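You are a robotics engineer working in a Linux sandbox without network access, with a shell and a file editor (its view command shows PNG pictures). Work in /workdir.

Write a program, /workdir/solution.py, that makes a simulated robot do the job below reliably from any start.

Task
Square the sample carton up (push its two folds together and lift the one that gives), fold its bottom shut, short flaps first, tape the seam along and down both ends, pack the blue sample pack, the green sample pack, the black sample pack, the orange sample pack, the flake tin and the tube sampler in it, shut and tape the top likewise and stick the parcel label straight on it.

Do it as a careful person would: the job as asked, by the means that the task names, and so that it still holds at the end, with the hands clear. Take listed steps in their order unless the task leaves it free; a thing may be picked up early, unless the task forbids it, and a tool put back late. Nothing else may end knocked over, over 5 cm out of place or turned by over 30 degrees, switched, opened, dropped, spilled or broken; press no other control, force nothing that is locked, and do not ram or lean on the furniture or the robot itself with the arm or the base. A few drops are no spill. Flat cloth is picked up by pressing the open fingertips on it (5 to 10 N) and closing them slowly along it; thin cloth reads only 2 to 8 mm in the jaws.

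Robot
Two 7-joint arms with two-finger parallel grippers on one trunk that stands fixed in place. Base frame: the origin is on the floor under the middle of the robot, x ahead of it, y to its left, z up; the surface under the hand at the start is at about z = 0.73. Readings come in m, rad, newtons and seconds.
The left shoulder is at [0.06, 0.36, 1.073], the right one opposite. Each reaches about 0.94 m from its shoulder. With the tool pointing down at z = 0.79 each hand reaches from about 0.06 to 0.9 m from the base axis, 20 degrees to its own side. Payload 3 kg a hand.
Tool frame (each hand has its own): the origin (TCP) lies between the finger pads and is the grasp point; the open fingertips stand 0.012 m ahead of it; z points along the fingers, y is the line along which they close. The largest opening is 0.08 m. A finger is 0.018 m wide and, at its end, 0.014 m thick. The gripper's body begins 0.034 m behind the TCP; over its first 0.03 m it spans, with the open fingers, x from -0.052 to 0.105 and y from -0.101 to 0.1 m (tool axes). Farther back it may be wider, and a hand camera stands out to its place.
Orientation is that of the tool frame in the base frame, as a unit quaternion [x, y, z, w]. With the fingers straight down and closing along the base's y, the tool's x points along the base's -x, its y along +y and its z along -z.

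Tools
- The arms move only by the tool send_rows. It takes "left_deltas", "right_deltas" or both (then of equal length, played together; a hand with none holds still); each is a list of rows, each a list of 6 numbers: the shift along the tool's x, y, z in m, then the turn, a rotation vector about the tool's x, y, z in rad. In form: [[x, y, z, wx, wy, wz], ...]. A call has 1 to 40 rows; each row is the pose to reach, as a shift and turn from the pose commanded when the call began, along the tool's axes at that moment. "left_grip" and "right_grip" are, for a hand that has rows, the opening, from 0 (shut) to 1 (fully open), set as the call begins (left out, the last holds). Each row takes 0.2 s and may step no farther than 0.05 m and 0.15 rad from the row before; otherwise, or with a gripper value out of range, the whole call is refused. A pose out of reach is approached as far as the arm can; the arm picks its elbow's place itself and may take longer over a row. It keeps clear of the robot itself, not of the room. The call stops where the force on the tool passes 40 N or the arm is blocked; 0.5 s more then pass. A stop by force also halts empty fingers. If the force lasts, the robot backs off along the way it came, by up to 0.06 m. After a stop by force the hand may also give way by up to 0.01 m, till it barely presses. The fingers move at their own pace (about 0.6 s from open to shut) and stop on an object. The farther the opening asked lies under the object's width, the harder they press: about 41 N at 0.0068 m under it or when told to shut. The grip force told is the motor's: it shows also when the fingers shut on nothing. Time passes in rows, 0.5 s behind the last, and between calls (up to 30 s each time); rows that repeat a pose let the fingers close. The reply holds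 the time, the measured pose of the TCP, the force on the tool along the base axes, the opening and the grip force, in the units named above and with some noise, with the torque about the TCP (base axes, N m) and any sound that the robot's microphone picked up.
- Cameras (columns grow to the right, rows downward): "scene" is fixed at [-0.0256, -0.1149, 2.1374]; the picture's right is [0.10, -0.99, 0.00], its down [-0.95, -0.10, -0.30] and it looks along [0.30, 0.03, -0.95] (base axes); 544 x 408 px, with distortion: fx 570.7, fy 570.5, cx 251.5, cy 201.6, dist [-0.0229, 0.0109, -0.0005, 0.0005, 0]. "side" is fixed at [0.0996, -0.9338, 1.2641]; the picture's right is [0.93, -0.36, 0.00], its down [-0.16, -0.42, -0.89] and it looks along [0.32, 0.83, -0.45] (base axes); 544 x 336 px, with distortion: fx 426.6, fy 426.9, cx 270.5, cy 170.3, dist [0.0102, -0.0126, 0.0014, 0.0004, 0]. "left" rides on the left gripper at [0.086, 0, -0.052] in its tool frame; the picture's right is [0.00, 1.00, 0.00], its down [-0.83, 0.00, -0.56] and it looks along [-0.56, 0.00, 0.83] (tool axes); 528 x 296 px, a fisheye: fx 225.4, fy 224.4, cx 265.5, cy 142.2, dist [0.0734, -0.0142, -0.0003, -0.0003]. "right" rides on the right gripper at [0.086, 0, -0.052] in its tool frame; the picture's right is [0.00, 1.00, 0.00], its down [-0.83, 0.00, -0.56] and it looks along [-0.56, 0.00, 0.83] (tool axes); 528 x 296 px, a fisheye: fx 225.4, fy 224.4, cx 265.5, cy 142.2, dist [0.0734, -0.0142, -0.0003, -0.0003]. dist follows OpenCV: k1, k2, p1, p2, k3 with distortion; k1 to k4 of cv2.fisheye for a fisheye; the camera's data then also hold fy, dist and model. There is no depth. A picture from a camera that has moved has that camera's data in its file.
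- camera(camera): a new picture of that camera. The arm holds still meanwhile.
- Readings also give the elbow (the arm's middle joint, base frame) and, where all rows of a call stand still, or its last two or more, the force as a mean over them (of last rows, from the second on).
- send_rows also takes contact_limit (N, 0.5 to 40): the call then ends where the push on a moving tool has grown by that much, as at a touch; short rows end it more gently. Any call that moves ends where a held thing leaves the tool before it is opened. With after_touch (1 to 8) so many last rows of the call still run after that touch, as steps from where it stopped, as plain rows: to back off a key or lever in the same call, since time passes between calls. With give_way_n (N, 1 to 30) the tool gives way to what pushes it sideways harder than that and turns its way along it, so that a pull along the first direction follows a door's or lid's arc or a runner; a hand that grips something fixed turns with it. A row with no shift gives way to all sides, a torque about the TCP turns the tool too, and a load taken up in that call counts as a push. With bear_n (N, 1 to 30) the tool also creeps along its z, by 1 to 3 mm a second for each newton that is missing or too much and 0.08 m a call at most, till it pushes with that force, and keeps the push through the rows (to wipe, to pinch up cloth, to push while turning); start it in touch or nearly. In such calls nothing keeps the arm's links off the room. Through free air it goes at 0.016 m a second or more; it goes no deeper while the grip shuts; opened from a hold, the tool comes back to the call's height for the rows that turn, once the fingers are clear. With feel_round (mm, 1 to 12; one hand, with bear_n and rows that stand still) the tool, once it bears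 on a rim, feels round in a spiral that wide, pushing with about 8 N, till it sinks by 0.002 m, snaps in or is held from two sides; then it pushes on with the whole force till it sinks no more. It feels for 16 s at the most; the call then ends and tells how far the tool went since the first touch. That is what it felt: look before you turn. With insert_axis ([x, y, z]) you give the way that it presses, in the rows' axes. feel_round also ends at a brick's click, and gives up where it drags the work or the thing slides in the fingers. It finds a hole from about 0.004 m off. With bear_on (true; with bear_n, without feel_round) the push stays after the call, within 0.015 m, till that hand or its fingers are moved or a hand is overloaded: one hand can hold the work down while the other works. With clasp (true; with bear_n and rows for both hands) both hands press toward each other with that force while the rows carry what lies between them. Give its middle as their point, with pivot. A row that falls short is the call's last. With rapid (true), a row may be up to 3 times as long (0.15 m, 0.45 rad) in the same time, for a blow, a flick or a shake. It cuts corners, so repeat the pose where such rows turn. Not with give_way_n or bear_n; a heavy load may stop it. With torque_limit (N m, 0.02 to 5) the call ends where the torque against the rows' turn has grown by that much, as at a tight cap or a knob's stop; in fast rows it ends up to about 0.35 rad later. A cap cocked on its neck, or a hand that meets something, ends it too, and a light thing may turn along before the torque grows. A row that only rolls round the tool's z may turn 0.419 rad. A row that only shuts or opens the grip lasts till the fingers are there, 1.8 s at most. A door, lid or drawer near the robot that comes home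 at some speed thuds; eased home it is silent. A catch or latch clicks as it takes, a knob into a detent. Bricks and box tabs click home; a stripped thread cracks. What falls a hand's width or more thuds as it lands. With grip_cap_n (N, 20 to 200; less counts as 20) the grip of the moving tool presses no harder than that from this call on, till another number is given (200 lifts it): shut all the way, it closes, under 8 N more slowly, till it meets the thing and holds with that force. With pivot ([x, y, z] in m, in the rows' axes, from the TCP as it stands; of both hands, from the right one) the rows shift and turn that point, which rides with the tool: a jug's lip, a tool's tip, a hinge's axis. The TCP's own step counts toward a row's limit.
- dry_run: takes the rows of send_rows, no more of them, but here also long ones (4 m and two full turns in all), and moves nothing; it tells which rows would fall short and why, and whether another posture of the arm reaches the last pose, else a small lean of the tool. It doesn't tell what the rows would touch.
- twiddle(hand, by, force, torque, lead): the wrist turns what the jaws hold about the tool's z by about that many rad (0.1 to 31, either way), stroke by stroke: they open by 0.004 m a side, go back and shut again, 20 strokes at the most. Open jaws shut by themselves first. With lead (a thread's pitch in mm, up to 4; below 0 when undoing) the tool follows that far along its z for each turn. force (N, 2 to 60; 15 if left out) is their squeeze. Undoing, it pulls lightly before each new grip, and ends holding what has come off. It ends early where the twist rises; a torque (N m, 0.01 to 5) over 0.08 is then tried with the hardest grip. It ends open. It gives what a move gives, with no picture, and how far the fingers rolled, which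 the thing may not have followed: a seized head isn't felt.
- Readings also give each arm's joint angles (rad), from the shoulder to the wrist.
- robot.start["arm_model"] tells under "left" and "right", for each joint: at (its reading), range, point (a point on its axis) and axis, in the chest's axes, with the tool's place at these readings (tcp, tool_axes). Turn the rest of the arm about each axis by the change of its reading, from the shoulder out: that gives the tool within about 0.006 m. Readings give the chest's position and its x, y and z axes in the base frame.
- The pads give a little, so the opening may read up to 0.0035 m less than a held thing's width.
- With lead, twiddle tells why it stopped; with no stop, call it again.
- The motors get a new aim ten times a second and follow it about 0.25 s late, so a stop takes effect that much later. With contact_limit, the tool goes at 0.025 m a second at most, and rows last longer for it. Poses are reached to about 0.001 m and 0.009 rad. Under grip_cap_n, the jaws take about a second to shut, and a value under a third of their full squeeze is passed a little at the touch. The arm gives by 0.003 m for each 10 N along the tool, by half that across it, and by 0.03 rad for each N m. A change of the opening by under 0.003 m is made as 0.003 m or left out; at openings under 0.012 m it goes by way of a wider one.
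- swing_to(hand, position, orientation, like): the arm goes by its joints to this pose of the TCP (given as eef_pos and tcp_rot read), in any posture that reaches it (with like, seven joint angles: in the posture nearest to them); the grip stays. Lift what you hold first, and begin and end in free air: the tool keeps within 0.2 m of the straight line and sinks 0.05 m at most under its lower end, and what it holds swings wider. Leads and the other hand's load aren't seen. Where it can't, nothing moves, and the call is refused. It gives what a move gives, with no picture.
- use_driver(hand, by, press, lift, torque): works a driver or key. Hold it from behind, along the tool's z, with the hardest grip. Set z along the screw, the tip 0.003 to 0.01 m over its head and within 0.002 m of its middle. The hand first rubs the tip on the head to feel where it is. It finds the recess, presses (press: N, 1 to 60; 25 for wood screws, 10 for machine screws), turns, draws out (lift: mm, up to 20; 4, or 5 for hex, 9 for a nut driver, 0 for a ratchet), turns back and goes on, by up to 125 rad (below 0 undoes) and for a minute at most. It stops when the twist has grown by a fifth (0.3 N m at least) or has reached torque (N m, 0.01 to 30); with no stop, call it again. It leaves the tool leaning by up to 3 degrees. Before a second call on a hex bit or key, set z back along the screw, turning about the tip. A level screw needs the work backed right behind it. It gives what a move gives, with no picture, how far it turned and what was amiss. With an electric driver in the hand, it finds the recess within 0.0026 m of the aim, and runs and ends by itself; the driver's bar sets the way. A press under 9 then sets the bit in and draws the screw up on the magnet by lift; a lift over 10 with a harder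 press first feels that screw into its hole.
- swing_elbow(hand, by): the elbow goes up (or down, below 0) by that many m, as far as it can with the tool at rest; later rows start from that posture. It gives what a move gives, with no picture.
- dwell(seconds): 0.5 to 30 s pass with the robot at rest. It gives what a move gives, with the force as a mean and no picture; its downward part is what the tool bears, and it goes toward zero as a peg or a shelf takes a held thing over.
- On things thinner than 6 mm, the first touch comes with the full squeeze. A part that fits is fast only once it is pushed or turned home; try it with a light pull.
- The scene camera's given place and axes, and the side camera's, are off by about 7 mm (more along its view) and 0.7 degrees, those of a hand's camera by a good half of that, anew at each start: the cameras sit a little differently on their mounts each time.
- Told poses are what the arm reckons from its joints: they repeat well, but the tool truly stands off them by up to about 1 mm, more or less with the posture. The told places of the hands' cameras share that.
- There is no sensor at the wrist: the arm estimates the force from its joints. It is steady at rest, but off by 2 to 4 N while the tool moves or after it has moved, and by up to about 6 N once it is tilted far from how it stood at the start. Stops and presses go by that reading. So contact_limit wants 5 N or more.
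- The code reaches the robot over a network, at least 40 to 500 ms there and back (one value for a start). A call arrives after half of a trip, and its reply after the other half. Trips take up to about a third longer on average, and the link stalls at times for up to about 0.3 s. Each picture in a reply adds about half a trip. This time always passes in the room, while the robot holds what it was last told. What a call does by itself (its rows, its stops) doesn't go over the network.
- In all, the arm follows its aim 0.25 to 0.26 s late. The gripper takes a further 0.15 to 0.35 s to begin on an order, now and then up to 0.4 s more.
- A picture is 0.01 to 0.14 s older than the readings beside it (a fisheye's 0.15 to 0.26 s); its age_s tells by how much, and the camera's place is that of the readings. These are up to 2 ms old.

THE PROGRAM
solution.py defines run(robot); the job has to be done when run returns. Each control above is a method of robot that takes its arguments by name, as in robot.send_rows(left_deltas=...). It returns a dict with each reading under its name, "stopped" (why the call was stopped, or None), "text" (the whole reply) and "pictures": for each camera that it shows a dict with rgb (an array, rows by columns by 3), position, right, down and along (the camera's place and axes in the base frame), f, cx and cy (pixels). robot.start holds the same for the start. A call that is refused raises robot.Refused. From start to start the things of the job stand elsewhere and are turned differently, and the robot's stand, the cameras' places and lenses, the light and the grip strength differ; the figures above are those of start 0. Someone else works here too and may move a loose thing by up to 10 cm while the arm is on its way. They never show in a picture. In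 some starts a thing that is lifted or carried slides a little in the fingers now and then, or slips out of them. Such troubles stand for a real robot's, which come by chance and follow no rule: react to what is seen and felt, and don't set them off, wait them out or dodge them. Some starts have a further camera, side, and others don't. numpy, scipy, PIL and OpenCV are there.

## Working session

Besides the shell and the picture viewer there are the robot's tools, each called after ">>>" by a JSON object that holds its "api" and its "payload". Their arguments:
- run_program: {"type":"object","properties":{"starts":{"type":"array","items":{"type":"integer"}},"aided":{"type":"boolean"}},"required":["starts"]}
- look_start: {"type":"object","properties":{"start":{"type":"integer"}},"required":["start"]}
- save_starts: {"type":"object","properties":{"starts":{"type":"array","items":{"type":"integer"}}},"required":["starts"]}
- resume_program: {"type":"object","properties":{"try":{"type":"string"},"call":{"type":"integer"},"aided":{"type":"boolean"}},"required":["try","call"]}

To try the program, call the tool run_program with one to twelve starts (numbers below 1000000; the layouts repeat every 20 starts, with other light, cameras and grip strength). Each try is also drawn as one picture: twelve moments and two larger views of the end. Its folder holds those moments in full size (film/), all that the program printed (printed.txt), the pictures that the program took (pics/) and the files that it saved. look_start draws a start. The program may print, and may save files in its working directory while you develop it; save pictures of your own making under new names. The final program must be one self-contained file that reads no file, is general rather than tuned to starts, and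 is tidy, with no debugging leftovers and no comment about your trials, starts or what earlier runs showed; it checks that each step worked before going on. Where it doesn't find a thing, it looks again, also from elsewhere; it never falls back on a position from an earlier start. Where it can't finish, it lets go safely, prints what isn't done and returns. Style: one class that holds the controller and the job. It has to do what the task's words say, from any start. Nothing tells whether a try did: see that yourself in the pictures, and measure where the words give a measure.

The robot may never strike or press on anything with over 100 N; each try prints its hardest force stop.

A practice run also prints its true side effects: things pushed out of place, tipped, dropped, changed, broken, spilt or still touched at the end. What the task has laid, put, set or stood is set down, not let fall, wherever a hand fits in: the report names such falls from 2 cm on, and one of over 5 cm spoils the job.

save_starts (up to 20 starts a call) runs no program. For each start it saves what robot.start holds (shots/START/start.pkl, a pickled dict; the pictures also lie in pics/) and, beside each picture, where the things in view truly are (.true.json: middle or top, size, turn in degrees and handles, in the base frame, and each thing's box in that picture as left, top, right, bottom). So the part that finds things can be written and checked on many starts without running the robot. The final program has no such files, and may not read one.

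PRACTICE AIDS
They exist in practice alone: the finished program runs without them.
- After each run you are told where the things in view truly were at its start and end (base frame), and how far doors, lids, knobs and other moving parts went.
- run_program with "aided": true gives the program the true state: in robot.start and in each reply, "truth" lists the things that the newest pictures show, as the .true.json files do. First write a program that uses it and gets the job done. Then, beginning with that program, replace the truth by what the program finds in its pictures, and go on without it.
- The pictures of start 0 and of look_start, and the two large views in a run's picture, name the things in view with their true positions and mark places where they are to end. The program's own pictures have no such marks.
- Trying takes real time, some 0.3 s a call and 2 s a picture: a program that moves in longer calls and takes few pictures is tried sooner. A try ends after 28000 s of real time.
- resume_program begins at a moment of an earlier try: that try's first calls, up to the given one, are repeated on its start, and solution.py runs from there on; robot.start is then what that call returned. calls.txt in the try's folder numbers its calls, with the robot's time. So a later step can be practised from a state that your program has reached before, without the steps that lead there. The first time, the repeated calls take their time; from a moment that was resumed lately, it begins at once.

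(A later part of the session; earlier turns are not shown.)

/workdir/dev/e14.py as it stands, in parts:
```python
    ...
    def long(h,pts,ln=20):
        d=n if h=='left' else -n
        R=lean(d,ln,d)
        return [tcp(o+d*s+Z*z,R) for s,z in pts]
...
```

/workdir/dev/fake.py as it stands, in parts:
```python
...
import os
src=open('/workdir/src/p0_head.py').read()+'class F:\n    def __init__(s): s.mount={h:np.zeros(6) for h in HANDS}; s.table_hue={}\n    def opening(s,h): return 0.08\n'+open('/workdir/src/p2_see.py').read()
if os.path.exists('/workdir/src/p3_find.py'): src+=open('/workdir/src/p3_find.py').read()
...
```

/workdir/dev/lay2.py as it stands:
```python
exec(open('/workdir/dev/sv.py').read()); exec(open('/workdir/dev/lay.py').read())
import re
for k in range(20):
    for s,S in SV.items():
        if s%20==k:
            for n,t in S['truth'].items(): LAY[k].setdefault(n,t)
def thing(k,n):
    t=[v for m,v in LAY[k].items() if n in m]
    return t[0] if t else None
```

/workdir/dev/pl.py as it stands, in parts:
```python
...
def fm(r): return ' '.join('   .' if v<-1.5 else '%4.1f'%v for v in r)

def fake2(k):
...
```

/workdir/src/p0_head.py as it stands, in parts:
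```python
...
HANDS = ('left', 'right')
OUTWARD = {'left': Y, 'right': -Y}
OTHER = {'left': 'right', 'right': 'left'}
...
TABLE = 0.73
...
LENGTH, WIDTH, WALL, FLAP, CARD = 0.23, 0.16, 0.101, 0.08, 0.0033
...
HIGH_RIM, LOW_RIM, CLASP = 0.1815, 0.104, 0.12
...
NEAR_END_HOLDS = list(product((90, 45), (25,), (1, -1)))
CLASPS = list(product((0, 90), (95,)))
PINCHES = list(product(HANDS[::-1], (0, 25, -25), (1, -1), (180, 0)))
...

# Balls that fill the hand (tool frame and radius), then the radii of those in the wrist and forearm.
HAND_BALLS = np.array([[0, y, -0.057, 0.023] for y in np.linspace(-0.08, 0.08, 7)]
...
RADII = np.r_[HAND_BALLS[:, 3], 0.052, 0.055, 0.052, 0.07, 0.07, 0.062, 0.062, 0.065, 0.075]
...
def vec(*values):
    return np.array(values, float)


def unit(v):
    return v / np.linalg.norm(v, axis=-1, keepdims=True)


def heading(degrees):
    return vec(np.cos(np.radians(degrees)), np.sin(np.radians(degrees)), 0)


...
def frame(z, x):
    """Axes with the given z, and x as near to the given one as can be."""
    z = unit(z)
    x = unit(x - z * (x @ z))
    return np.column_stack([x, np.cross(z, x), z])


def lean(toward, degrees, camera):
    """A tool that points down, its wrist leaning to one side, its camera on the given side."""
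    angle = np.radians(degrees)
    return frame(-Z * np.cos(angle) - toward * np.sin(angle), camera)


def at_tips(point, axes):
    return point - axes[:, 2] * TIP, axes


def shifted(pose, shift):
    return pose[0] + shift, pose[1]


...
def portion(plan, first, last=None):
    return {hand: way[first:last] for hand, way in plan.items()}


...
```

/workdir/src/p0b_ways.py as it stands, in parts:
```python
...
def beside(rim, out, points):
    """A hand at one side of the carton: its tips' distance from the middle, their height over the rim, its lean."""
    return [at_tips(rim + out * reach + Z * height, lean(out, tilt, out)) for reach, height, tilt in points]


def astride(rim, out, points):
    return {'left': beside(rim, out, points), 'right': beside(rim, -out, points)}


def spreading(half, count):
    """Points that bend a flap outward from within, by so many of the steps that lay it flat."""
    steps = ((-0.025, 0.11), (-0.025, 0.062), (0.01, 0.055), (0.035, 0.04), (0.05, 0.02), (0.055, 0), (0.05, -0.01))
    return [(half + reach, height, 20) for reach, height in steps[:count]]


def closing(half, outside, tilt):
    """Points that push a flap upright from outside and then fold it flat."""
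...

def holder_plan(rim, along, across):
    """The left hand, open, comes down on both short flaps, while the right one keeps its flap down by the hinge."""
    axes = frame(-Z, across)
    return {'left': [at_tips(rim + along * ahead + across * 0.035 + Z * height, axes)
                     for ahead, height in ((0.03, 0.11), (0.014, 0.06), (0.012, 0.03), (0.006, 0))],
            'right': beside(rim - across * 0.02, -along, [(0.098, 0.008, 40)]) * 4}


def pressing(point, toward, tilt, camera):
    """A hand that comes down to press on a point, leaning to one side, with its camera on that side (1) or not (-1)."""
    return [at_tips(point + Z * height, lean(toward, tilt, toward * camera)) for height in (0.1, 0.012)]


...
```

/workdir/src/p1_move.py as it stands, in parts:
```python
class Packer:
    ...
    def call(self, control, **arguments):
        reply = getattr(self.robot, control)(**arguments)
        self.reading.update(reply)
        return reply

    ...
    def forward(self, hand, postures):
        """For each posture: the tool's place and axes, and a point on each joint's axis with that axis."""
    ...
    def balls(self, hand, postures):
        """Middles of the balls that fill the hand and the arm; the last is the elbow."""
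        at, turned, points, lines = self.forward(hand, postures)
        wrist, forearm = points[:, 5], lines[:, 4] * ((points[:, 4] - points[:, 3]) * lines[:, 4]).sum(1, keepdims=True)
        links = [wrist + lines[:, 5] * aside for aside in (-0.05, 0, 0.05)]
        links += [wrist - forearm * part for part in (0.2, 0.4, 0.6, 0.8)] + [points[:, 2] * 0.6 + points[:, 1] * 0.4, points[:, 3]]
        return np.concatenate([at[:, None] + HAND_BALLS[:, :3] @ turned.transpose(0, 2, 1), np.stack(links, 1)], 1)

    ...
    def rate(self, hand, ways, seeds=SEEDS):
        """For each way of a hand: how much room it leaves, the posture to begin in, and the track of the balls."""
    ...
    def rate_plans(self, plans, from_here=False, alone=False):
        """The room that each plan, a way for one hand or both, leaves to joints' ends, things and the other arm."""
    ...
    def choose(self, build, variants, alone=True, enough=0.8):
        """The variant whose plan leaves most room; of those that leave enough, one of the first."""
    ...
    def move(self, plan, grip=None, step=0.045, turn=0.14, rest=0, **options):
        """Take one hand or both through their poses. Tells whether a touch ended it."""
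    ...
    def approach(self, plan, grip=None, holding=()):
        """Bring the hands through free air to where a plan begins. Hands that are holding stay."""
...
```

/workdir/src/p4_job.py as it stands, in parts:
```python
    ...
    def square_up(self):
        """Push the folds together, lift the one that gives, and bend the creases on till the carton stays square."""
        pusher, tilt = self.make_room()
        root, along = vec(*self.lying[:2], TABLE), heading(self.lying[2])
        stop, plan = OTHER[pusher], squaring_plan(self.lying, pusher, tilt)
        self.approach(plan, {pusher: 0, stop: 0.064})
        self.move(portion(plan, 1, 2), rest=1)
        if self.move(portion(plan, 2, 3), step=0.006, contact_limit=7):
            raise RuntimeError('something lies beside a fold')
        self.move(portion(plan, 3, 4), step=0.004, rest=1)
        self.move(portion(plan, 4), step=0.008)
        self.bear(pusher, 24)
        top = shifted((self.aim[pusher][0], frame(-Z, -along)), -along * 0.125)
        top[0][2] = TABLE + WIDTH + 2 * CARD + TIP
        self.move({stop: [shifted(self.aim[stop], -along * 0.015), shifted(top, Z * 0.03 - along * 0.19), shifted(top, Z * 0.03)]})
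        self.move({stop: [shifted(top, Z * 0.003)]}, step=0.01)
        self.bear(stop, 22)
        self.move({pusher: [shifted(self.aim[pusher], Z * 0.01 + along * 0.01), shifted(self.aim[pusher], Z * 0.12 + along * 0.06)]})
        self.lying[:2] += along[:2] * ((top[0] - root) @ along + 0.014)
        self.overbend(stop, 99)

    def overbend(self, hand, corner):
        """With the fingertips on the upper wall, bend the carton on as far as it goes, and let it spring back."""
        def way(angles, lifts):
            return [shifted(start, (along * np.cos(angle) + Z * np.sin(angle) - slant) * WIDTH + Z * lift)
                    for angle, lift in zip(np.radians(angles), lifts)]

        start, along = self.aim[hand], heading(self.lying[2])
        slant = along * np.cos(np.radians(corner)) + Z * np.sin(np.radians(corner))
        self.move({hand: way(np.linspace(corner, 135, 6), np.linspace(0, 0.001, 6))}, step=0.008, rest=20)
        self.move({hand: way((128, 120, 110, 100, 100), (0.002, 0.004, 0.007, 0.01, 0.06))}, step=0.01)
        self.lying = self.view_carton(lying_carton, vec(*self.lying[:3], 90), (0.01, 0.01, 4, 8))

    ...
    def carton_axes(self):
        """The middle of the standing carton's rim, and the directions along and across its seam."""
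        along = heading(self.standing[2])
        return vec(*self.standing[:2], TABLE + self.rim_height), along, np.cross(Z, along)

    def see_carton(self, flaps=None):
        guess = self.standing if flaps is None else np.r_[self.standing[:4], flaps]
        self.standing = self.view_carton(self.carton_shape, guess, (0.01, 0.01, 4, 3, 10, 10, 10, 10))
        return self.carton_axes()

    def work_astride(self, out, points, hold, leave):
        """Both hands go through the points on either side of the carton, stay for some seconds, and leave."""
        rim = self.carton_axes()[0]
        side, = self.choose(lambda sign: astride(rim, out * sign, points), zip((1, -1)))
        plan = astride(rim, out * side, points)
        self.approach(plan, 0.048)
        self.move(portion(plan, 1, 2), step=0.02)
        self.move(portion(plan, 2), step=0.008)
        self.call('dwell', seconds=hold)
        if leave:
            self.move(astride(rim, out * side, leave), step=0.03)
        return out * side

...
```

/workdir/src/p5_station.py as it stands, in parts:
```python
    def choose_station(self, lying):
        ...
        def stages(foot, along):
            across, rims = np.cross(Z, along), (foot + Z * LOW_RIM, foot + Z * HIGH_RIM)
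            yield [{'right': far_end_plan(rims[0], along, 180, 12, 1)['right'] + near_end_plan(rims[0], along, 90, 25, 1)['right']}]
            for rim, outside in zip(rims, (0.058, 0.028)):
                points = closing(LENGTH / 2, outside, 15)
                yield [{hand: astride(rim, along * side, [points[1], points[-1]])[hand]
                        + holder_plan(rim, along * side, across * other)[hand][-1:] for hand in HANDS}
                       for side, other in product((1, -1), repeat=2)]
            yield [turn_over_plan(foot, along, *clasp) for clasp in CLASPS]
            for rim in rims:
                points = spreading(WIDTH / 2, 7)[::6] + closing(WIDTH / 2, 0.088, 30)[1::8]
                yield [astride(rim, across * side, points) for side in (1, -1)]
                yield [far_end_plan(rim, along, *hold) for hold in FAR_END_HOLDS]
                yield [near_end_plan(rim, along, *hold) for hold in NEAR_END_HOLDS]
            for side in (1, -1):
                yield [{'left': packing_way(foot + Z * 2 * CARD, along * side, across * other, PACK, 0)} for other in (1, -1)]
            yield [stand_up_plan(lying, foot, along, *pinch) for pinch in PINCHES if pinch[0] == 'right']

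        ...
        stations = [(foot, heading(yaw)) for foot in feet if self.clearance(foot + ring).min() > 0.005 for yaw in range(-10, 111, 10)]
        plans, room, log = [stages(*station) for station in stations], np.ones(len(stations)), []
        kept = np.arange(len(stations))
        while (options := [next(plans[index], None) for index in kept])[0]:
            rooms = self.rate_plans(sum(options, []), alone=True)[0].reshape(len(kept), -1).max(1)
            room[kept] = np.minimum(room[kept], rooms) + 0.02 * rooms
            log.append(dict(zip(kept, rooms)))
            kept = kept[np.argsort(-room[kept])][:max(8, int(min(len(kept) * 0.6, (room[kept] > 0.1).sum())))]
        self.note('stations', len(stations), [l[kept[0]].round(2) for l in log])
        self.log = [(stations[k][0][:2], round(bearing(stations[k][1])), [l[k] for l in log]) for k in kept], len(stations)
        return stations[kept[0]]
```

```bash
cd /workdir; sed -i 's/sed -e/grep -v "picture<" $d\/log.txt | sed -e "s\/ o0\\.0[0-9]*\/\/g" -e/; s/ $d\/log.txt | cut/ | cut/' dev/lg.sh; cat dev/lg.sh; dev/lg.sh | tail -n +11
```

```text
#!/bin/bash
d=$(ls -d /workdir/runs/* | tail -${1:-1} | head -1); echo $d; grep -v "picture<" $d/log.txt | sed -e "s/ o0\.0[0-9]*//g" -e 's/<<module>//' -e 's/  */ /g' | cut -c1-${2:-190}
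 T c=[0.461,-0.038,0.732],-86.0,0 in=[0.417,-0.041,0.813]
#14 23s square_up l p[0.4525 0.0844 0.7433] F[-0.4 8.3 -3. ] r p[ 0.471 -0.2059 0.8689] F[ -1.3 -10.7 2.9] 
 T lw=97 rw=97 c=[0.465,-0.095,0.732],-86.0,0 in=[0.42,-0.098,0.814]
#15 26s bear<square_up r p[ 0.472 -0.2048 0.8564] F[ -3.6 -11.2 23.5] 
 T lw=99 rw=99 c=[0.465,-0.094,0.732],-86.0,0
#16 28s square_up l p[ 0.4651 -0.0795 0.9391] F[0.4 0.4 1. ] 
 T bB=0 bT=0 fT=0 c=[0.464,-0.09,0.732],-86.0,0 in=[0.42,-0.093,0.814]
#17 30s square_up l p[ 0.4648 -0.0791 0.9118] F[-1.1 -0.5 -1. ] 
#18 33s bear<square_up l p[ 0.4648 -0.0799 0.9074] F[-4.8 5.3 21.3] 
 T in=[0.42,-0.093,0.813]
#19 34s square_up r p[ 0.4732 -0.2619 0.9585] F[-0.9 -0.9 0.7] 
 T lw=98 rw=98
#20 42s overbend<square_up l p[0.4611 0.0051 0.8629] F[-4. -4.3 22. ] 
 T lw=135 rw=135 c=[0.466,-0.105,0.739],-87.0,4 in=[0.422,-0.102,0.821]
#21 46s overbend<square_up l p[ 0.465 -0.0766 0.9543] F[ 0.5 -0.3 -1. ] 
 T lw=89 rw=89 c=[0.466,-0.107,0.732],-87.0,0 in=[0.421,-0.109,0.813]
choose (120, 240) 1.0 1.0
#22 48s glide<approach<look l p[0.4007 0.0155 1.0635] F[-0.4 -0.8 0.1] r p[ 0.3986 -0.2008 1.0578] F[ 0.3 -0.8 1.5] 
refit [ 0.4623 -0.1063 -87.0903 88.0273] 0.78
==== stand_up()
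stations 468 [np.float64(0.96), np.float64(0.86), np.float64(1.0), np.float64(1.0), np.float64(1.0), np.float64(0.96), np.float64(1.0), np.float64(1.0), np.float64(1.0), np.float64(1.0), np.
station [ 0.4311 -0.0879 0.73 ] 90.0
choose ('right', -25, 1, 180) 0.784 1.0
#25 71s glide<park<approach l p[0.4181 0.4998 1.0979] F[-1.5 -0.5 0. ] 
 T rT=0
#26 75s glide<approach<stand_up r p[ 0.3088 -0.1186 0.994 ] F[-0.3 -1.4 1.5] 
#27 76s stand_up r p[ 0.3102 -0.1202 0.8951] F[-1. 0.8 1.1] 
 T fB=0
#28 78s stand_up r p[ 0.3454 -0.1187 0.8954] F[-0.7 0.9 1.6] 
#29 80s squeeze<stand_up r p[ 0.3454 -0.1187 0.8954] F[-0.6 0.8 1.5] 
 T in=[0.421,-0.109,0.814]
#30 85s stand_up r p[ 0.5127 -0.0897 1.0068] F[-1.9 -0.7 0.3] 
 T bB=-2 lw=84 rw=84 c=[0.353,-0.072,0.879],-90.0,87 in=[0.432,-0.072,0.927]
#31 86s stand_up r p[ 0.5133 -0.0901 0.9821] F[-4.1 -3.2 11.3] 
 T bB=0 c=[0.351,-0.072,0.862],-90.0,90 in=[0.433,-0.072,0.906]
#32 89s squeeze<stand_up r p[ 0.5135 -0.0901 0.9821] F[-3.4 -0.4 2. ] 
 T c=[0.351,-0.072,0.861],-90.0,90
#33 90s stand_up r p[ 0.5132 -0.0691 1.0241] F[-0.8 -1.5 2. ] 
choose (120, 240) 1.0 1.0
#34 94s glide<approach<look l p[0.3667 0.0232 1.1245] F[-0.2 0. -1.2] r p[ 0.3685 -0.1972 1.124 ] F[-0.3 -2.2 2.6] 
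refit [ 0.4309 -0.0784 90.0561 83.8398 0.6697 -0.3344 -0.9653 -0.6841] 0.89
==== spread_long_flaps()
choose (1,) 1.0 1.0
#37 100s glide<approach<work_astride l p[ 0.3719 -0.079 1.0328] F[-1. 0.8 0.7] r p[ 0.4903 -0.0781 1.0338] F[-0.1 -2.7 1.1] 
#38 102s work_astride<spread_long_flaps l p[ 0.3719 -0.079 0.9836] F[ 0.2 -0.8 0.6] r p[ 0.4899 -0.0788 0.9841] F[-0.7 -1.1 1.4] 
#39 106s work_astride<spread_long_flaps l p[ 0.2948 -0.0797 0.9132] F[-4.3 1.1 2.3] r p[ 0.5671 -0.0781 0.914 ] F[ 1.6 -2.5 6.5] 
 T bB=-104 fB=-104 fT=1 c=[0.35,-0.072,0.861],-90.0,90 in=[0.431,-0.072,0.906]
#40 107s work_astride<spread_long_flaps 
#41 109s work_astride<spread_long_flaps l p[ 0.2921 -0.0784 1.0523] F[ 0. -1.1 -0.7] r p[ 0.5699 -0.0785 1.0524] F[-0.4 -1.3 1.1] 
 T bB=-56 fB=-56 in=[0.432,-0.072,0.906]
choose (120, 240) 1.0 1.0
#42 113s glide<approach<look l p[0.368 0.031 1.1203] F[-0.4 -0.8 -0.7] r p[ 0.3676 -0.1884 1.1208] F[ 0. -1. 2.5] 
refit [ 0.4299 -0.079 89.6204 84.7566 -53.7614 -1.5883 -56.6998 -1.4658] 0.865
==== fold()
choose (1,) 1.0 1.0
#45 115s glide<approach<work_astride l p[0.4307 0.0643 1.0433] F[ 0.1 -0.2 -0.5] r p[ 0.4292 -0.2221 1.0429] F[-0.1 -1. 3.4] 
#46 117s work_astride<fold l p[0.431 0.064 0.9582] F[-0.1 -0.5 1. ] r p[ 0.4282 -0.2225 0.9589] F[-0.2 -1.3 1.9] 
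#47 122s work_astride<fold l p[ 0.4317 -0.0025 0.8971] F[ 1.3 -3.7 3.1] r p[ 0.4294 -0.1555 0.8967] F[-1.4 0.4 5.3] 
 T lB=128 lw=88 rB=128 rw=88 c=[0.35,-0.078,0.861],-89.0,90 in=[0.432,-0.077,0.906]
#48 131s work_astride<fold 
 T lB=129
choose (-1,) 0.612 0.612
#49 132s fold l p[0.4309 0.0117 0.93 ] F[ 0.3 -0.7 0.4] r p[ 0.4291 -0.1691 0.9306] F[ 0. -2.4 3. ] 
 T bB=-55 lB=78 rB=78 c=[0.349,-0.079,0.861],-89.0,90 in=[0.431,-0.078,0.906]
#50 133s fold r p[ 0.4089 -0.1843 0.9292] F[-1.3 -1.9 2.9] 
 T lB=77 rB=77 c=[0.349,-0.08,0.861],-89.0,90
#51 138s fold l p[ 0.4655 -0.0643 0.9838] F[-1.6 -0.7 0.7] 
#52 140s fold l p[ 0.4658 -0.0726 0.9239] F[-0.6 -1.1 1.1] 
 T lB=88 rB=89 c=[0.349,-0.081,0.861],-89.0,90 in=[0.431,-0.081,0.906]
#53 144s fold r p[ 0.2643 -0.1226 1.0439] F[-0.8 -2. 3.4] right hand out of reach, approached as far as the arm can: row 16 (row 16: the arm would meet the other arm; short by 0.019 m and 0.
 T c=[0.35,-0.082,0.861],-90.0,90 in=[0.432,-0.082,0.906]
FAILED RuntimeError('a pose was out of reach')
```

```bash
cd /workdir; python3 - <<'EOF'
import cv2
i=cv2.imread('/workdir/runs/048_start6/film.png'); cv2.imwrite('/workdir/v/a.png',i[400:])
EOF
```

```text
(no output)
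```

View /workdir/v/a.png

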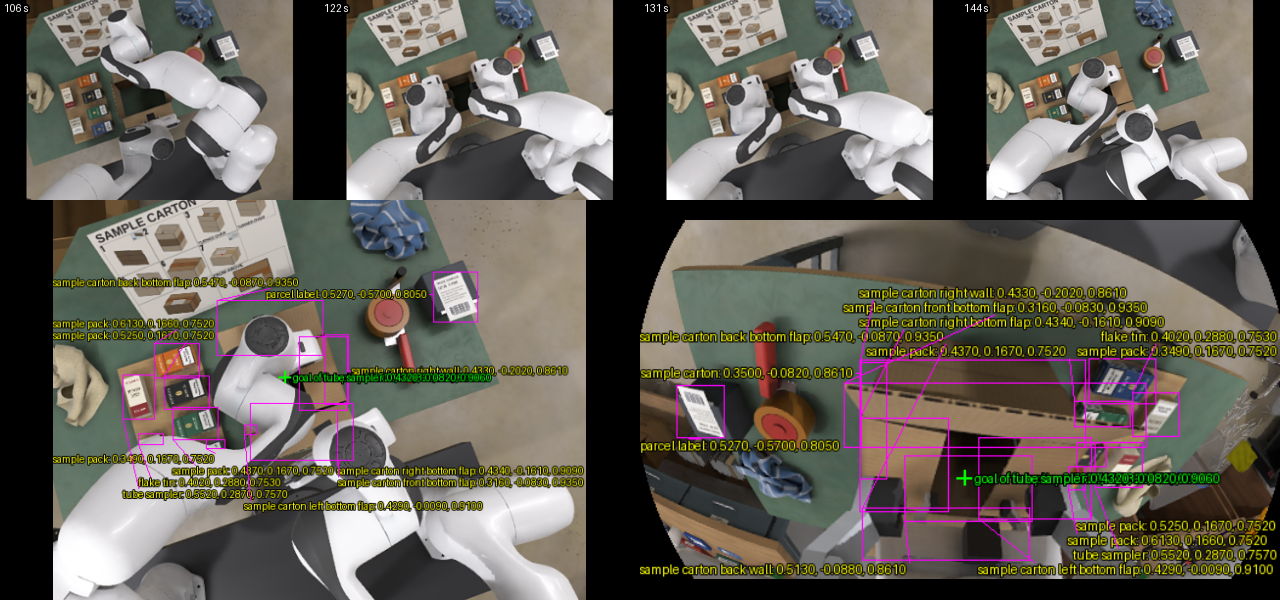

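```bash
cd /workdir; cat > v/t.py <<'EOF'
exec(open('/workdir/dev/pl.py').read())
f=fake2(6)
for h,p,R in (('left',vec(0.4658,-0.0726,0.9239),frame(-Z,X)),('right',vec(0.2643,-0.1226,1.0439),lean(heading(-175),2,heading(-175)))):
    r,q,t=f.rate(h,[[(p,R)]]); at,tu,pts,li=f.forward(h,q); print(h,q,'axis6',li[0,5],'axis4',li[0,3],'wrist',pts[0,5],'elbow',pts[0,3], 'tool', (pts[0,4:]-at)@tu[0])
    globals()[h]=t[0,0]
g=np.linalg.norm(left[:,None]-right,axis=2)-RADII-RADII[:,None]; print(g.min(),np.unravel_index(g.argmin(),g.shape))
EOF
python3 v/t.py
```

```text
left [[ 0.666  0.323  0.157  2.047 -0.071  0.777 -2.276]] axis6 [ 0.762  0.648 -0.   ] axis4 [ 0.727  0.685 -0.05 ] wrist [ 0.409 -0.006  1.131] elbow [0.192 0.24  1.347] tool [[-0.057 -0.067 -0.207]
 [-0.057 -0.067 -0.207]
 [-0.     0.    -0.1  ]]
right [[ 0.59  -0.782  0.278  2.821  0.197  1.065  0.611]] axis6 [-0.642  0.766 -0.02 ] axis4 [-0.697  0.691 -0.194] wrist [ 0.19  -0.18   1.248] elbow [-0.091 -0.434  1.353] tool [[ 0.072 -0.05  -0.207]
 [ 0.072 -0.05  -0.207]
 [ 0.    -0.    -0.1  ]]
0.036308560019876056 (np.int64(16), np.int64(11))
```

```bash
cd /workdir; python3 - <<'EOF'
p=open('src/p0_head.py').read()
i=p.index('# Balls that fill'); j=p.index('SEEDS =')
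p=p[:i]+'''# Balls that fill the hand (place in the tool frame, radius) and the forearm (back from the wrist, inward, radius).
HAND_BALLS = np.array([[0, y, -0.057, 0.023] for y in np.linspace(-0.08, 0.08, 7)]
                      + [[0, y, -0.085, 0.028] for y in np.linspace(-0.072, 0.072, 5)]
                      + [[-0.033, 0, -0.066, 0.022], [0.092, 0, -0.069, 0.022], [0, 0, -0.14, 0.048], [0, 0, -0.19, 0.05],
                         [0, 0, -0.24, 0.052]])
ARM_BALLS = np.array([[0, 0, 0.062], [0, 0.075, 0.068], [0.07, 0.085, 0.05], [0.13, 0.06, 0.05], [0.2, 0.02, 0.068],
                      [0.28, 0, 0.068]])
RADII = np.r_[HAND_BALLS[:, 3], ARM_BALLS[:, 2], 0.07, 0.085]
'''+p[j:]
open('src/p0_head.py','w').write(p)
p=open('src/p1_move.py').read()
i=p.index("        wrist, forearm = points"); j=p.index("        return np.concatenate([at[:, None]")
p=p[:i]+'''        forearm = lines[:, 4] * np.sign(((points[:, 4] - points[:, 3]) * lines[:, 4]).sum(1, keepdims=True))
        links = [points[:, 5] - forearm * back - lines[:, 5] * inward * OUTWARD[hand][1] for back, inward, _ in ARM_BALLS]
        links += [points[:, 2] * 0.6 + points[:, 1] * 0.4, points[:, 3]]
'''+p[j:]
open('src/p1_move.py','w').write(p)

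p=open('src/p0b_ways.py').read()
i=p.index('def holder_plan'); j=p.index('def pressing')
p=p[:i]+'''def long_flap_stages(rim, along, across, holder):
    """One hand, open, comes down on both short flaps while the other still keeps its own down by the hinge.

    That other hand then shuts the long flap at -across, and the holder the one on its own side.
    Each stage is a hand, its way, its opening and the length of its steps.
    """
    helper, closers = OTHER[holder], [beside(rim, across * side, closing(WIDTH / 2, 0.088, 35)) for side in (1, -1)]
    hold = [at_tips(rim + along * ahead + across * 0.035 + Z * height, frame(-Z, across))
            for ahead, height in ((0.03, 0.11), (0.014, 0.06), (0.012, 0.03), (0.006, 0))]
    return [(helper, beside(rim - across * 0.02, -along, [(0.098, 0.008, 40)]), 0.048, 0.01),
            (holder, beside(rim, along, [(0.095, 0.06, 15), (0.11, 0.12, 0)]) + hold[:2], 0.08, 0.04),
            (holder, hold[2:], 0.08, 0.008),
            (helper, beside(rim, -along, [(0.13, 0.07, 40), (0.19, 0.12, 20)])
             + beside(rim, unit(-along - across), [(0.22, 0.12, 10)]) + closers[1][:2], 0.048, 0.04),
            (helper, closers[1][2:], 0.048, 0.008),
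            (holder, [shifted(hold[-1], across * 0.01 + Z * 0.11)] + closers[0][:2], 0.048, 0.03),
            (holder, closers[0][2:], 0.048, 0.008)]


def folding_plan(rim, along, across, holder):
    """The chief poses of both hands from the short flaps to the long ones."""
    poses = {holder: beside(rim, along, [(0.074, 0, 15)])[0], OTHER[holder]: beside(rim, -along, [(0.074, 0, 15)])[0]}
    plan = {hand: [pose] for hand, pose in poses.items()}
    for hand, way, _, step in long_flap_stages(rim, along, across, holder):
        for poses[hand] in way[-1:] if step < 0.02 else way[-3::2]:
            plan = {each: plan[each] + [pose] for each, pose in poses.items()}
    return plan


'''+p[j:]
open('src/p0b_ways.py','w').write(p)

p=open('src/p4_job.py').read()
i=p.index('    def work_astride')
p=p[:i]+'''    def work_astride(self, out, points, seconds):
        """Both hands go through the points on either side of the carton, the left at out, and stay so long."""
        plan = astride(self.carton_axes()[0], out, points)
        self.approach(plan, 0.048)
        self.move(portion(plan, 1, 2), step=0.02)
        self.move(portion(plan, 2), step=0.008)
        self.call('dwell', seconds=seconds)

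    def spread(self, out, half, count):
        """Bend two facing flaps outward, so that they stay out of the way."""
        rim, points = self.carton_axes()[0], spreading(half, count)
        side, = self.choose(lambda sign: astride(rim, out * sign, points), zip((1, -1)))
        self.work_astride(out * side, points, 1)
        self.move(astride(rim, out * side, [(points[-1][0], 0.13, 20)]), step=0.03)

    def spread_long_flaps(self):
        self.spread(self.carton_axes()[2], WIDTH / 2, 7)
        self.see_carton([-52, self.standing[5], -52, self.standing[7]])

    def fold(self):
        """Fold the short flaps in, and the long ones over them."""
        rim, along, across = self.carton_axes()
        end, side, holder = self.choose(lambda end, side, holder: folding_plan(rim, along * end, across * side, holder), FOLDS)
        along, across, bottom = along * end, across * side, self.rim_height == HIGH_RIM
        left_end = along * OUTWARD[holder][1]
        points = closing(LENGTH / 2, 0.028 if bottom else 0.058, 15) + [(0.074, -0.028 if bottom else -0.008, 15)]
        self.work_astride(left_end, points, 8)
        self.move(astride(rim, left_end, [(0.085, 0.005, 25)]), step=0.01)
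        for hand, way, grip, step in long_flap_stages(rim, along, across, holder):
            self.move({hand: way}, grip, step)
        self.call('dwell', seconds=10)
        self.move(astride(rim, across * OUTWARD[holder][1], [(0.05, 0.05, 30), (0.1, 0.14, 30)]), step=0.02)
        self.see_carton([45, 90, 45, 90])
'''
p=p.replace("step=0.008, rest=20)","step=0.008)\n        self.call('dwell', seconds=10)")
open('src/p4_job.py','w').write(p)
p=open('src/p0_head.py').read()
p=p.replace("CLASPS = ","FOLDS = list(product((1, -1), (1, -1), HANDS))\nCLASPS = ")
open('src/p0_head.py','w').write(p)
p=open('src/p5_station.py').read()
i=p.index("            for rim, outside in zip"); j=p.index("            yield [turn_over_plan")
p=p[:i]+"            yield [folding_plan(rims[1], along * end, across * side, holder) for end, side, holder in FOLDS]\n"+p[j:]
p=p.replace("[l[kept[0]].round(2) for l in log]","np.array([l[kept[0]] for l in log]).round(1)")
open('src/p5_station.py','w').write(p)
EOF
cat > v/t.py <<'EOF'
exec(open('/workdir/dev/pl.py').read())
f=fake2(6); print(FOLDS)
for x,y,psi in ((0.431,-0.08,90),(0.48,-0.08,90),(0.38,-0.08,90),(0.45,-0.08,70),(0.45,-0.08,45),(0.58,0.0,0),(0.55,0,90)):
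    f.things={'table':f.things['table']}
    a=heading(psi)
    for rim in (HIGH_RIM,LOW_RIM): print(x,y,psi,fm(f.rate_plans([folding_plan(vec(x,y,TABLE+rim),a*e,np.cross(Z,a)*s,h) for e,s,h in FOLDS],alone=True)[0]))
EOF
time python3 v/t.py
```

```text
[(1, 1, 'left'), (1, 1, 'right'), (1, -1, 'left'), (1, -1, 'right'), (-1, 1, 'left'), (-1, 1, 'right'), (-1, -1, 'left'), (-1, -1, 'right')]
0.431 -0.08 90 -1.1    .    .    .    . -0.5    . -1.2
0.431 -0.08 90 -0.6    .    .    .    . -0.4    . -0.9
0.48 -0.08 90 -1.2    . -0.5    .    . -0.6    . -1.3
0.48 -0.08 90 -0.9    .    .    .    .    .    . -1.1
0.38 -0.08 90 -0.8    .    .    .    . -0.4    . -1.1
0.38 -0.08 90    .    .    .    .    . -0.1    . -0.9
0.45 -0.08 70 -0.6    . -1.4    .    . -1.5    . -0.4
0.45 -0.08 70 -0.4    .    .    .    . -1.4    . -0.3
0.45 -0.08 45 -0.1    .    .  0.4    .    .    .  0.7
0.45 -0.08 45 -0.2    .    .    .    .    .    .  0.5
0.58 0.0 0 -0.4    .    . -0.4    .    .    .    .
0.58 0.0 0  0.7    .    .  0.7    .    .    .    .
0.55 0 90 -1.4    . -1.1    .    . -1.3    . -1.2
0.55 0 90 -1.1    . -1.1    .    . -1.1    . -1.2
real	0m2.938s
user	0m3.060s
sys	0m0.048s
```

```bash
cd /workdir; ls; wc -l src/*; cat src/p0_head.py
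```

```text
__pycache__
dev
pics
runs
shots
solution.py
src
start0
v
  206 src/p0_head.py
  156 src/p0b_ways.py
  205 src/p1_move.py
  175 src/p2_see.py
  115 src/p3_find.py
  177 src/p4_job.py
   32 src/p5_station.py
 1066 total
"""Set up, pack, tape and label the sample carton with two arms and their hand cameras."""
from itertools import pairwise, product

import cv2
import numpy as np
from scipy.spatial.transform import Rotation

X, Y, Z = np.eye(3)
HANDS = ('left', 'right')
OUTWARD = {'left': Y, 'right': -Y}
OTHER = {'left': 'right', 'right': 'left'}

# Sizes of the things of the job, in metres.
TABLE = 0.73
CLEAR = 1.08
LENGTH, WIDTH, WALL, FLAP, CARD = 0.23, 0.16, 0.101, 0.08, 0.0033
BOARD = (0.33, 0.22, 0.011)
FEEDER = 0.075
LABEL = (0.114, 0.076)
PACK = (0.103, 0.056, 0.023)

# The tape gun as it lies, from the middle of its handle (x forward, y toward its roll), and that point's height.
DISC, ROLLER, GRIP = np.array([[0.1305, 0.026, 0], [0.234, -0.033, 0], [0.044, 0, -0.002]])
GUN_LEVEL = 0.759

# Heights over the table: the rim of the carton standing on its flaps and on its bottom, and where it is clasped.
HIGH_RIM, LOW_RIM, CLASP = 0.1815, 0.104, 0.12
BITE = 0.014

# Ways to lean on the carton: the turn from the seam, the lean and the camera's side.
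FAR_END_HOLDS = list(product((180, 135, 45), (12, 32), (1, -1)))
NEAR_END_HOLDS = list(product((90, 45), (25,), (1, -1)))
FOLDS = list(product((1, -1), (1, -1), HANDS))
CLASPS = list(product((0, 90), (95,)))
PINCHES = list(product(HANDS[::-1], (0, 25, -25), (1, -1), (180, 0)))

# Colours as log(red / green), log(blue / green), taken from those of the table top.
CARD_HUE, WHITE_HUE = (0.32, -0.19), (0.16, 0.06)
GOODS = (('blue sample pack', PACK, (-0.2, 0.55)),
         ('green sample pack', PACK, (-0.42, -0.11)),
         ('black sample pack', PACK, None),
         ('orange sample pack', PACK, (0.72, -0.62)),
         ('flake tin', (0.08, 0.056, 0.024), WHITE_HUE),
         ('tube sampler', (0.106, 0.045, 0.033), WHITE_HUE))

# Tool frame: the fingertips' lead over the TCP, the hand camera's place and line of sight.
TIP = 0.012
EYE, SIGHT = np.array([0.086, 0.0, -0.052]), np.array([-0.56, 0.0, 0.828])

# Balls that fill the hand (place in the tool frame, radius) and the forearm (back from the wrist, inward, radius).
HAND_BALLS = np.array([[0, y, -0.057, 0.023] for y in np.linspace(-0.08, 0.08, 7)]
                      + [[0, y, -0.085, 0.028] for y in np.linspace(-0.072, 0.072, 5)]
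                      + [[-0.033, 0, -0.066, 0.022], [0.092, 0, -0.069, 0.022], [0, 0, -0.14, 0.048], [0, 0, -0.19, 0.05],
                         [0, 0, -0.24, 0.052]])
ARM_BALLS = np.array([[0, 0, 0.062], [0, 0.075, 0.068], [0.07, 0.085, 0.05], [0.13, 0.06, 0.05], [0.2, 0.02, 0.068],
                      [0.28, 0, 0.068]])
RADII = np.r_[HAND_BALLS[:, 3], ARM_BALLS[:, 2], 0.07, 0.085]
SEEDS = np.array([[0, 0.2, 0, 2.2, twist, 1, roll] for twist in (-1.5, 0, 1.5) for roll in (-2.6, -0.8, 1)])


def vec(*values):
    return np.array(values, float)


def unit(v):
    return v / np.linalg.norm(v, axis=-1, keepdims=True)


def heading(degrees):
    return vec(np.cos(np.radians(degrees)), np.sin(np.radians(degrees)), 0)


def bearing(v):
    return np.degrees(np.arctan2(v[1], v[0]))


def wrap(angle, period=360):
    return (angle + period / 2) % period - period / 2


def spin(axis, degrees):
    return Rotation.from_rotvec(unit(axis) * np.radians(degrees)).as_matrix()


def rotvec(matrix):
    return Rotation.from_matrix(matrix).as_rotvec()


def frame(z, x):
    """Axes with the given z, and x as near to the given one as can be."""
    z = unit(z)
    x = unit(x - z * (x @ z))
    return np.column_stack([x, np.cross(z, x), z])


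def lean(toward, degrees, camera):
    """A tool that points down, its wrist leaning to one side, its camera on the given side."""
    angle = np.radians(degrees)
    return frame(-Z * np.cos(angle) - toward * np.sin(angle), camera)


def at_tips(point, axes):
    return point - axes[:, 2] * TIP, axes


def shifted(pose, shift):
    return pose[0] + shift, pose[1]


def carried(pose, pivot, turn, shift):
    """A pose that is turned about a point and then shifted."""
    return pivot + shift + turn @ (pose[0] - pivot), turn @ pose[1]


def filled(plan, step, turn):
    """A plan with so many poses put in between that no hand steps or turns by more than given."""
    rows = {hand: [] for hand in plan}
    for starts, ends in pairwise(zip(*plan.values())):
        legs = [(end[0] - start[0], rotvec(end[1] @ start[1].T)) for start, end in zip(starts, ends)]
        count = 1 + int(max(max(np.linalg.norm(shift) / step, np.linalg.norm(twist) / turn) for shift, twist in legs))
        for hand, start, (shift, twist) in zip(plan, starts, legs):
            rows[hand] += [carried(start, start[0], Rotation.from_rotvec(twist * part).as_matrix(), shift * part)
                           for part in np.arange(1, count + 1) / count]
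    return rows


def portion(plan, first, last=None):
    return {hand: way[first:last] for hand, way in plan.items()}


def viewpoint(target, azimuth, tilt, distance):
    """A hand whose camera looks at the target from one side; at a tilt of -34 it looks straight down."""
    axes = lean(heading(azimuth), tilt, heading(azimuth))
    return target - axes @ (SIGHT * distance + EYE), axes


def block(middle, axes, size):
    """A box as five rows: its middle, its three axes and its half sizes."""
    return np.array([middle, *axes, np.asarray(size) / 2])


def level_block(x, y, yaw, foot, size):
    along = heading(yaw)
    return block(vec(x, y, foot + size[2] / 2), (along, np.cross(Z, along), Z), size)


def carton_blocks(middle, along, across, up, corner, upper, lower):
    """The walls and flaps of the carton. Flap angles go round from the long side at -across."""
    slant = along * np.cos(np.radians(corner)) + across * np.sin(np.radians(corner))
    square = across * np.cos(np.radians(corner)) - along * np.sin(np.radians(corner))
    sides = ((along, -across, -slant * WIDTH, LENGTH), (slant, -square, along * LENGTH, WIDTH),
             (along, across, slant * WIDTH, LENGTH), (slant, square, -along * LENGTH, WIDTH))
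    blocks = []
    for (run, out, offset, length), *angles in zip(sides, upper, lower):
        centre = middle + offset / 2
        blocks.append(block(centre + out * CARD / 2, (run, out, up), (length + CARD, CARD, WALL)))
        hinge = WALL / 2 - (CARD if length == WIDTH else 0)
        for end, angle in zip((up, -up), np.radians(angles)):
            reach = end * np.cos(angle) - out * np.sin(angle)
            face = out * np.cos(angle) + end * np.sin(angle)
            blocks.append(block(centre + end * hinge + reach * FLAP / 2 + face * CARD / 2,
                                (run, face, reach), (length - CARD, CARD, FLAP)))
    return np.array(blocks)


def lying_carton(x, y, yaw, corner):
    """The carton on its long wall, whose middle is at x, y."""
    along, angle = heading(yaw), np.radians(corner)
    middle = vec(x, y, TABLE + CARD) + (along * np.cos(angle) + Z * np.sin(angle)) * WIDTH / 2
    return carton_blocks(middle, along, Z, np.cross(Z, along), corner, [0] * 4, [0] * 4)


def standing_carton(rim, x, y, yaw, corner, *flaps):
    along = heading(yaw)
    lower = [0 if rim == HIGH_RIM else 90] * 4
    return carton_blocks(vec(x, y, TABLE + rim - WALL / 2), along, np.cross(Z, along), Z, corner, flaps, lower)


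def flat_blocks(foot, size):
    """The shape of a box of this size that lies at x, y with some turn."""
    return lambda x, y, yaw: level_block(x, y, yaw, foot, size)[None]


def gun_blocks(x, y, yaw):
    """The red parts of the tape gun as it lies: its handle, and the disc at x, y on its roll."""
    handle = vec(x, y, 0) - spin(Z, yaw) @ (DISC - (0.007, 0, 0))
    return np.array([level_block(*handle[:2], yaw, GUN_LEVEL - 0.013, (0.1265, 0.0217, 0.026))]
                    + [level_block(x, y, turn, GUN_LEVEL + 0.021, (0.07, 0.0139, 0.002)) for turn in np.arange(8) * 22.5])


def leaflet_blocks(x, y, yaw, depth=0.002):
    """The leaflet, which leans back from its foot at x, y, and so much of the room behind it."""
    up = Z * np.cos(np.radians(27)) + heading(yaw) * np.sin(np.radians(27))
    back = np.cross(heading(yaw + 90), up)
    return block(vec(x, y, TABLE) + up * 0.1485 + back * depth / 2, (heading(yaw + 90), back, up), (0.42, depth, 0.297))[None]


def meets(eye, rays, blocks):
    """Which of the rays from the eye meet any of the blocks."""
    start = np.einsum('bij,bj->bi', blocks[:, 1:4], eye - blocks[:, 0])
    step = np.einsum('bij,nj->nbi', blocks[:, 1:4], rays) + 1e-12
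    one, other = (-blocks[:, 4] - start) / step, (blocks[:, 4] - start) / step
    enter, leave = np.minimum(one, other).max(2), np.maximum(one, other).min(2)
    return ((enter < leave) & (leave > 0)).any(1)
```

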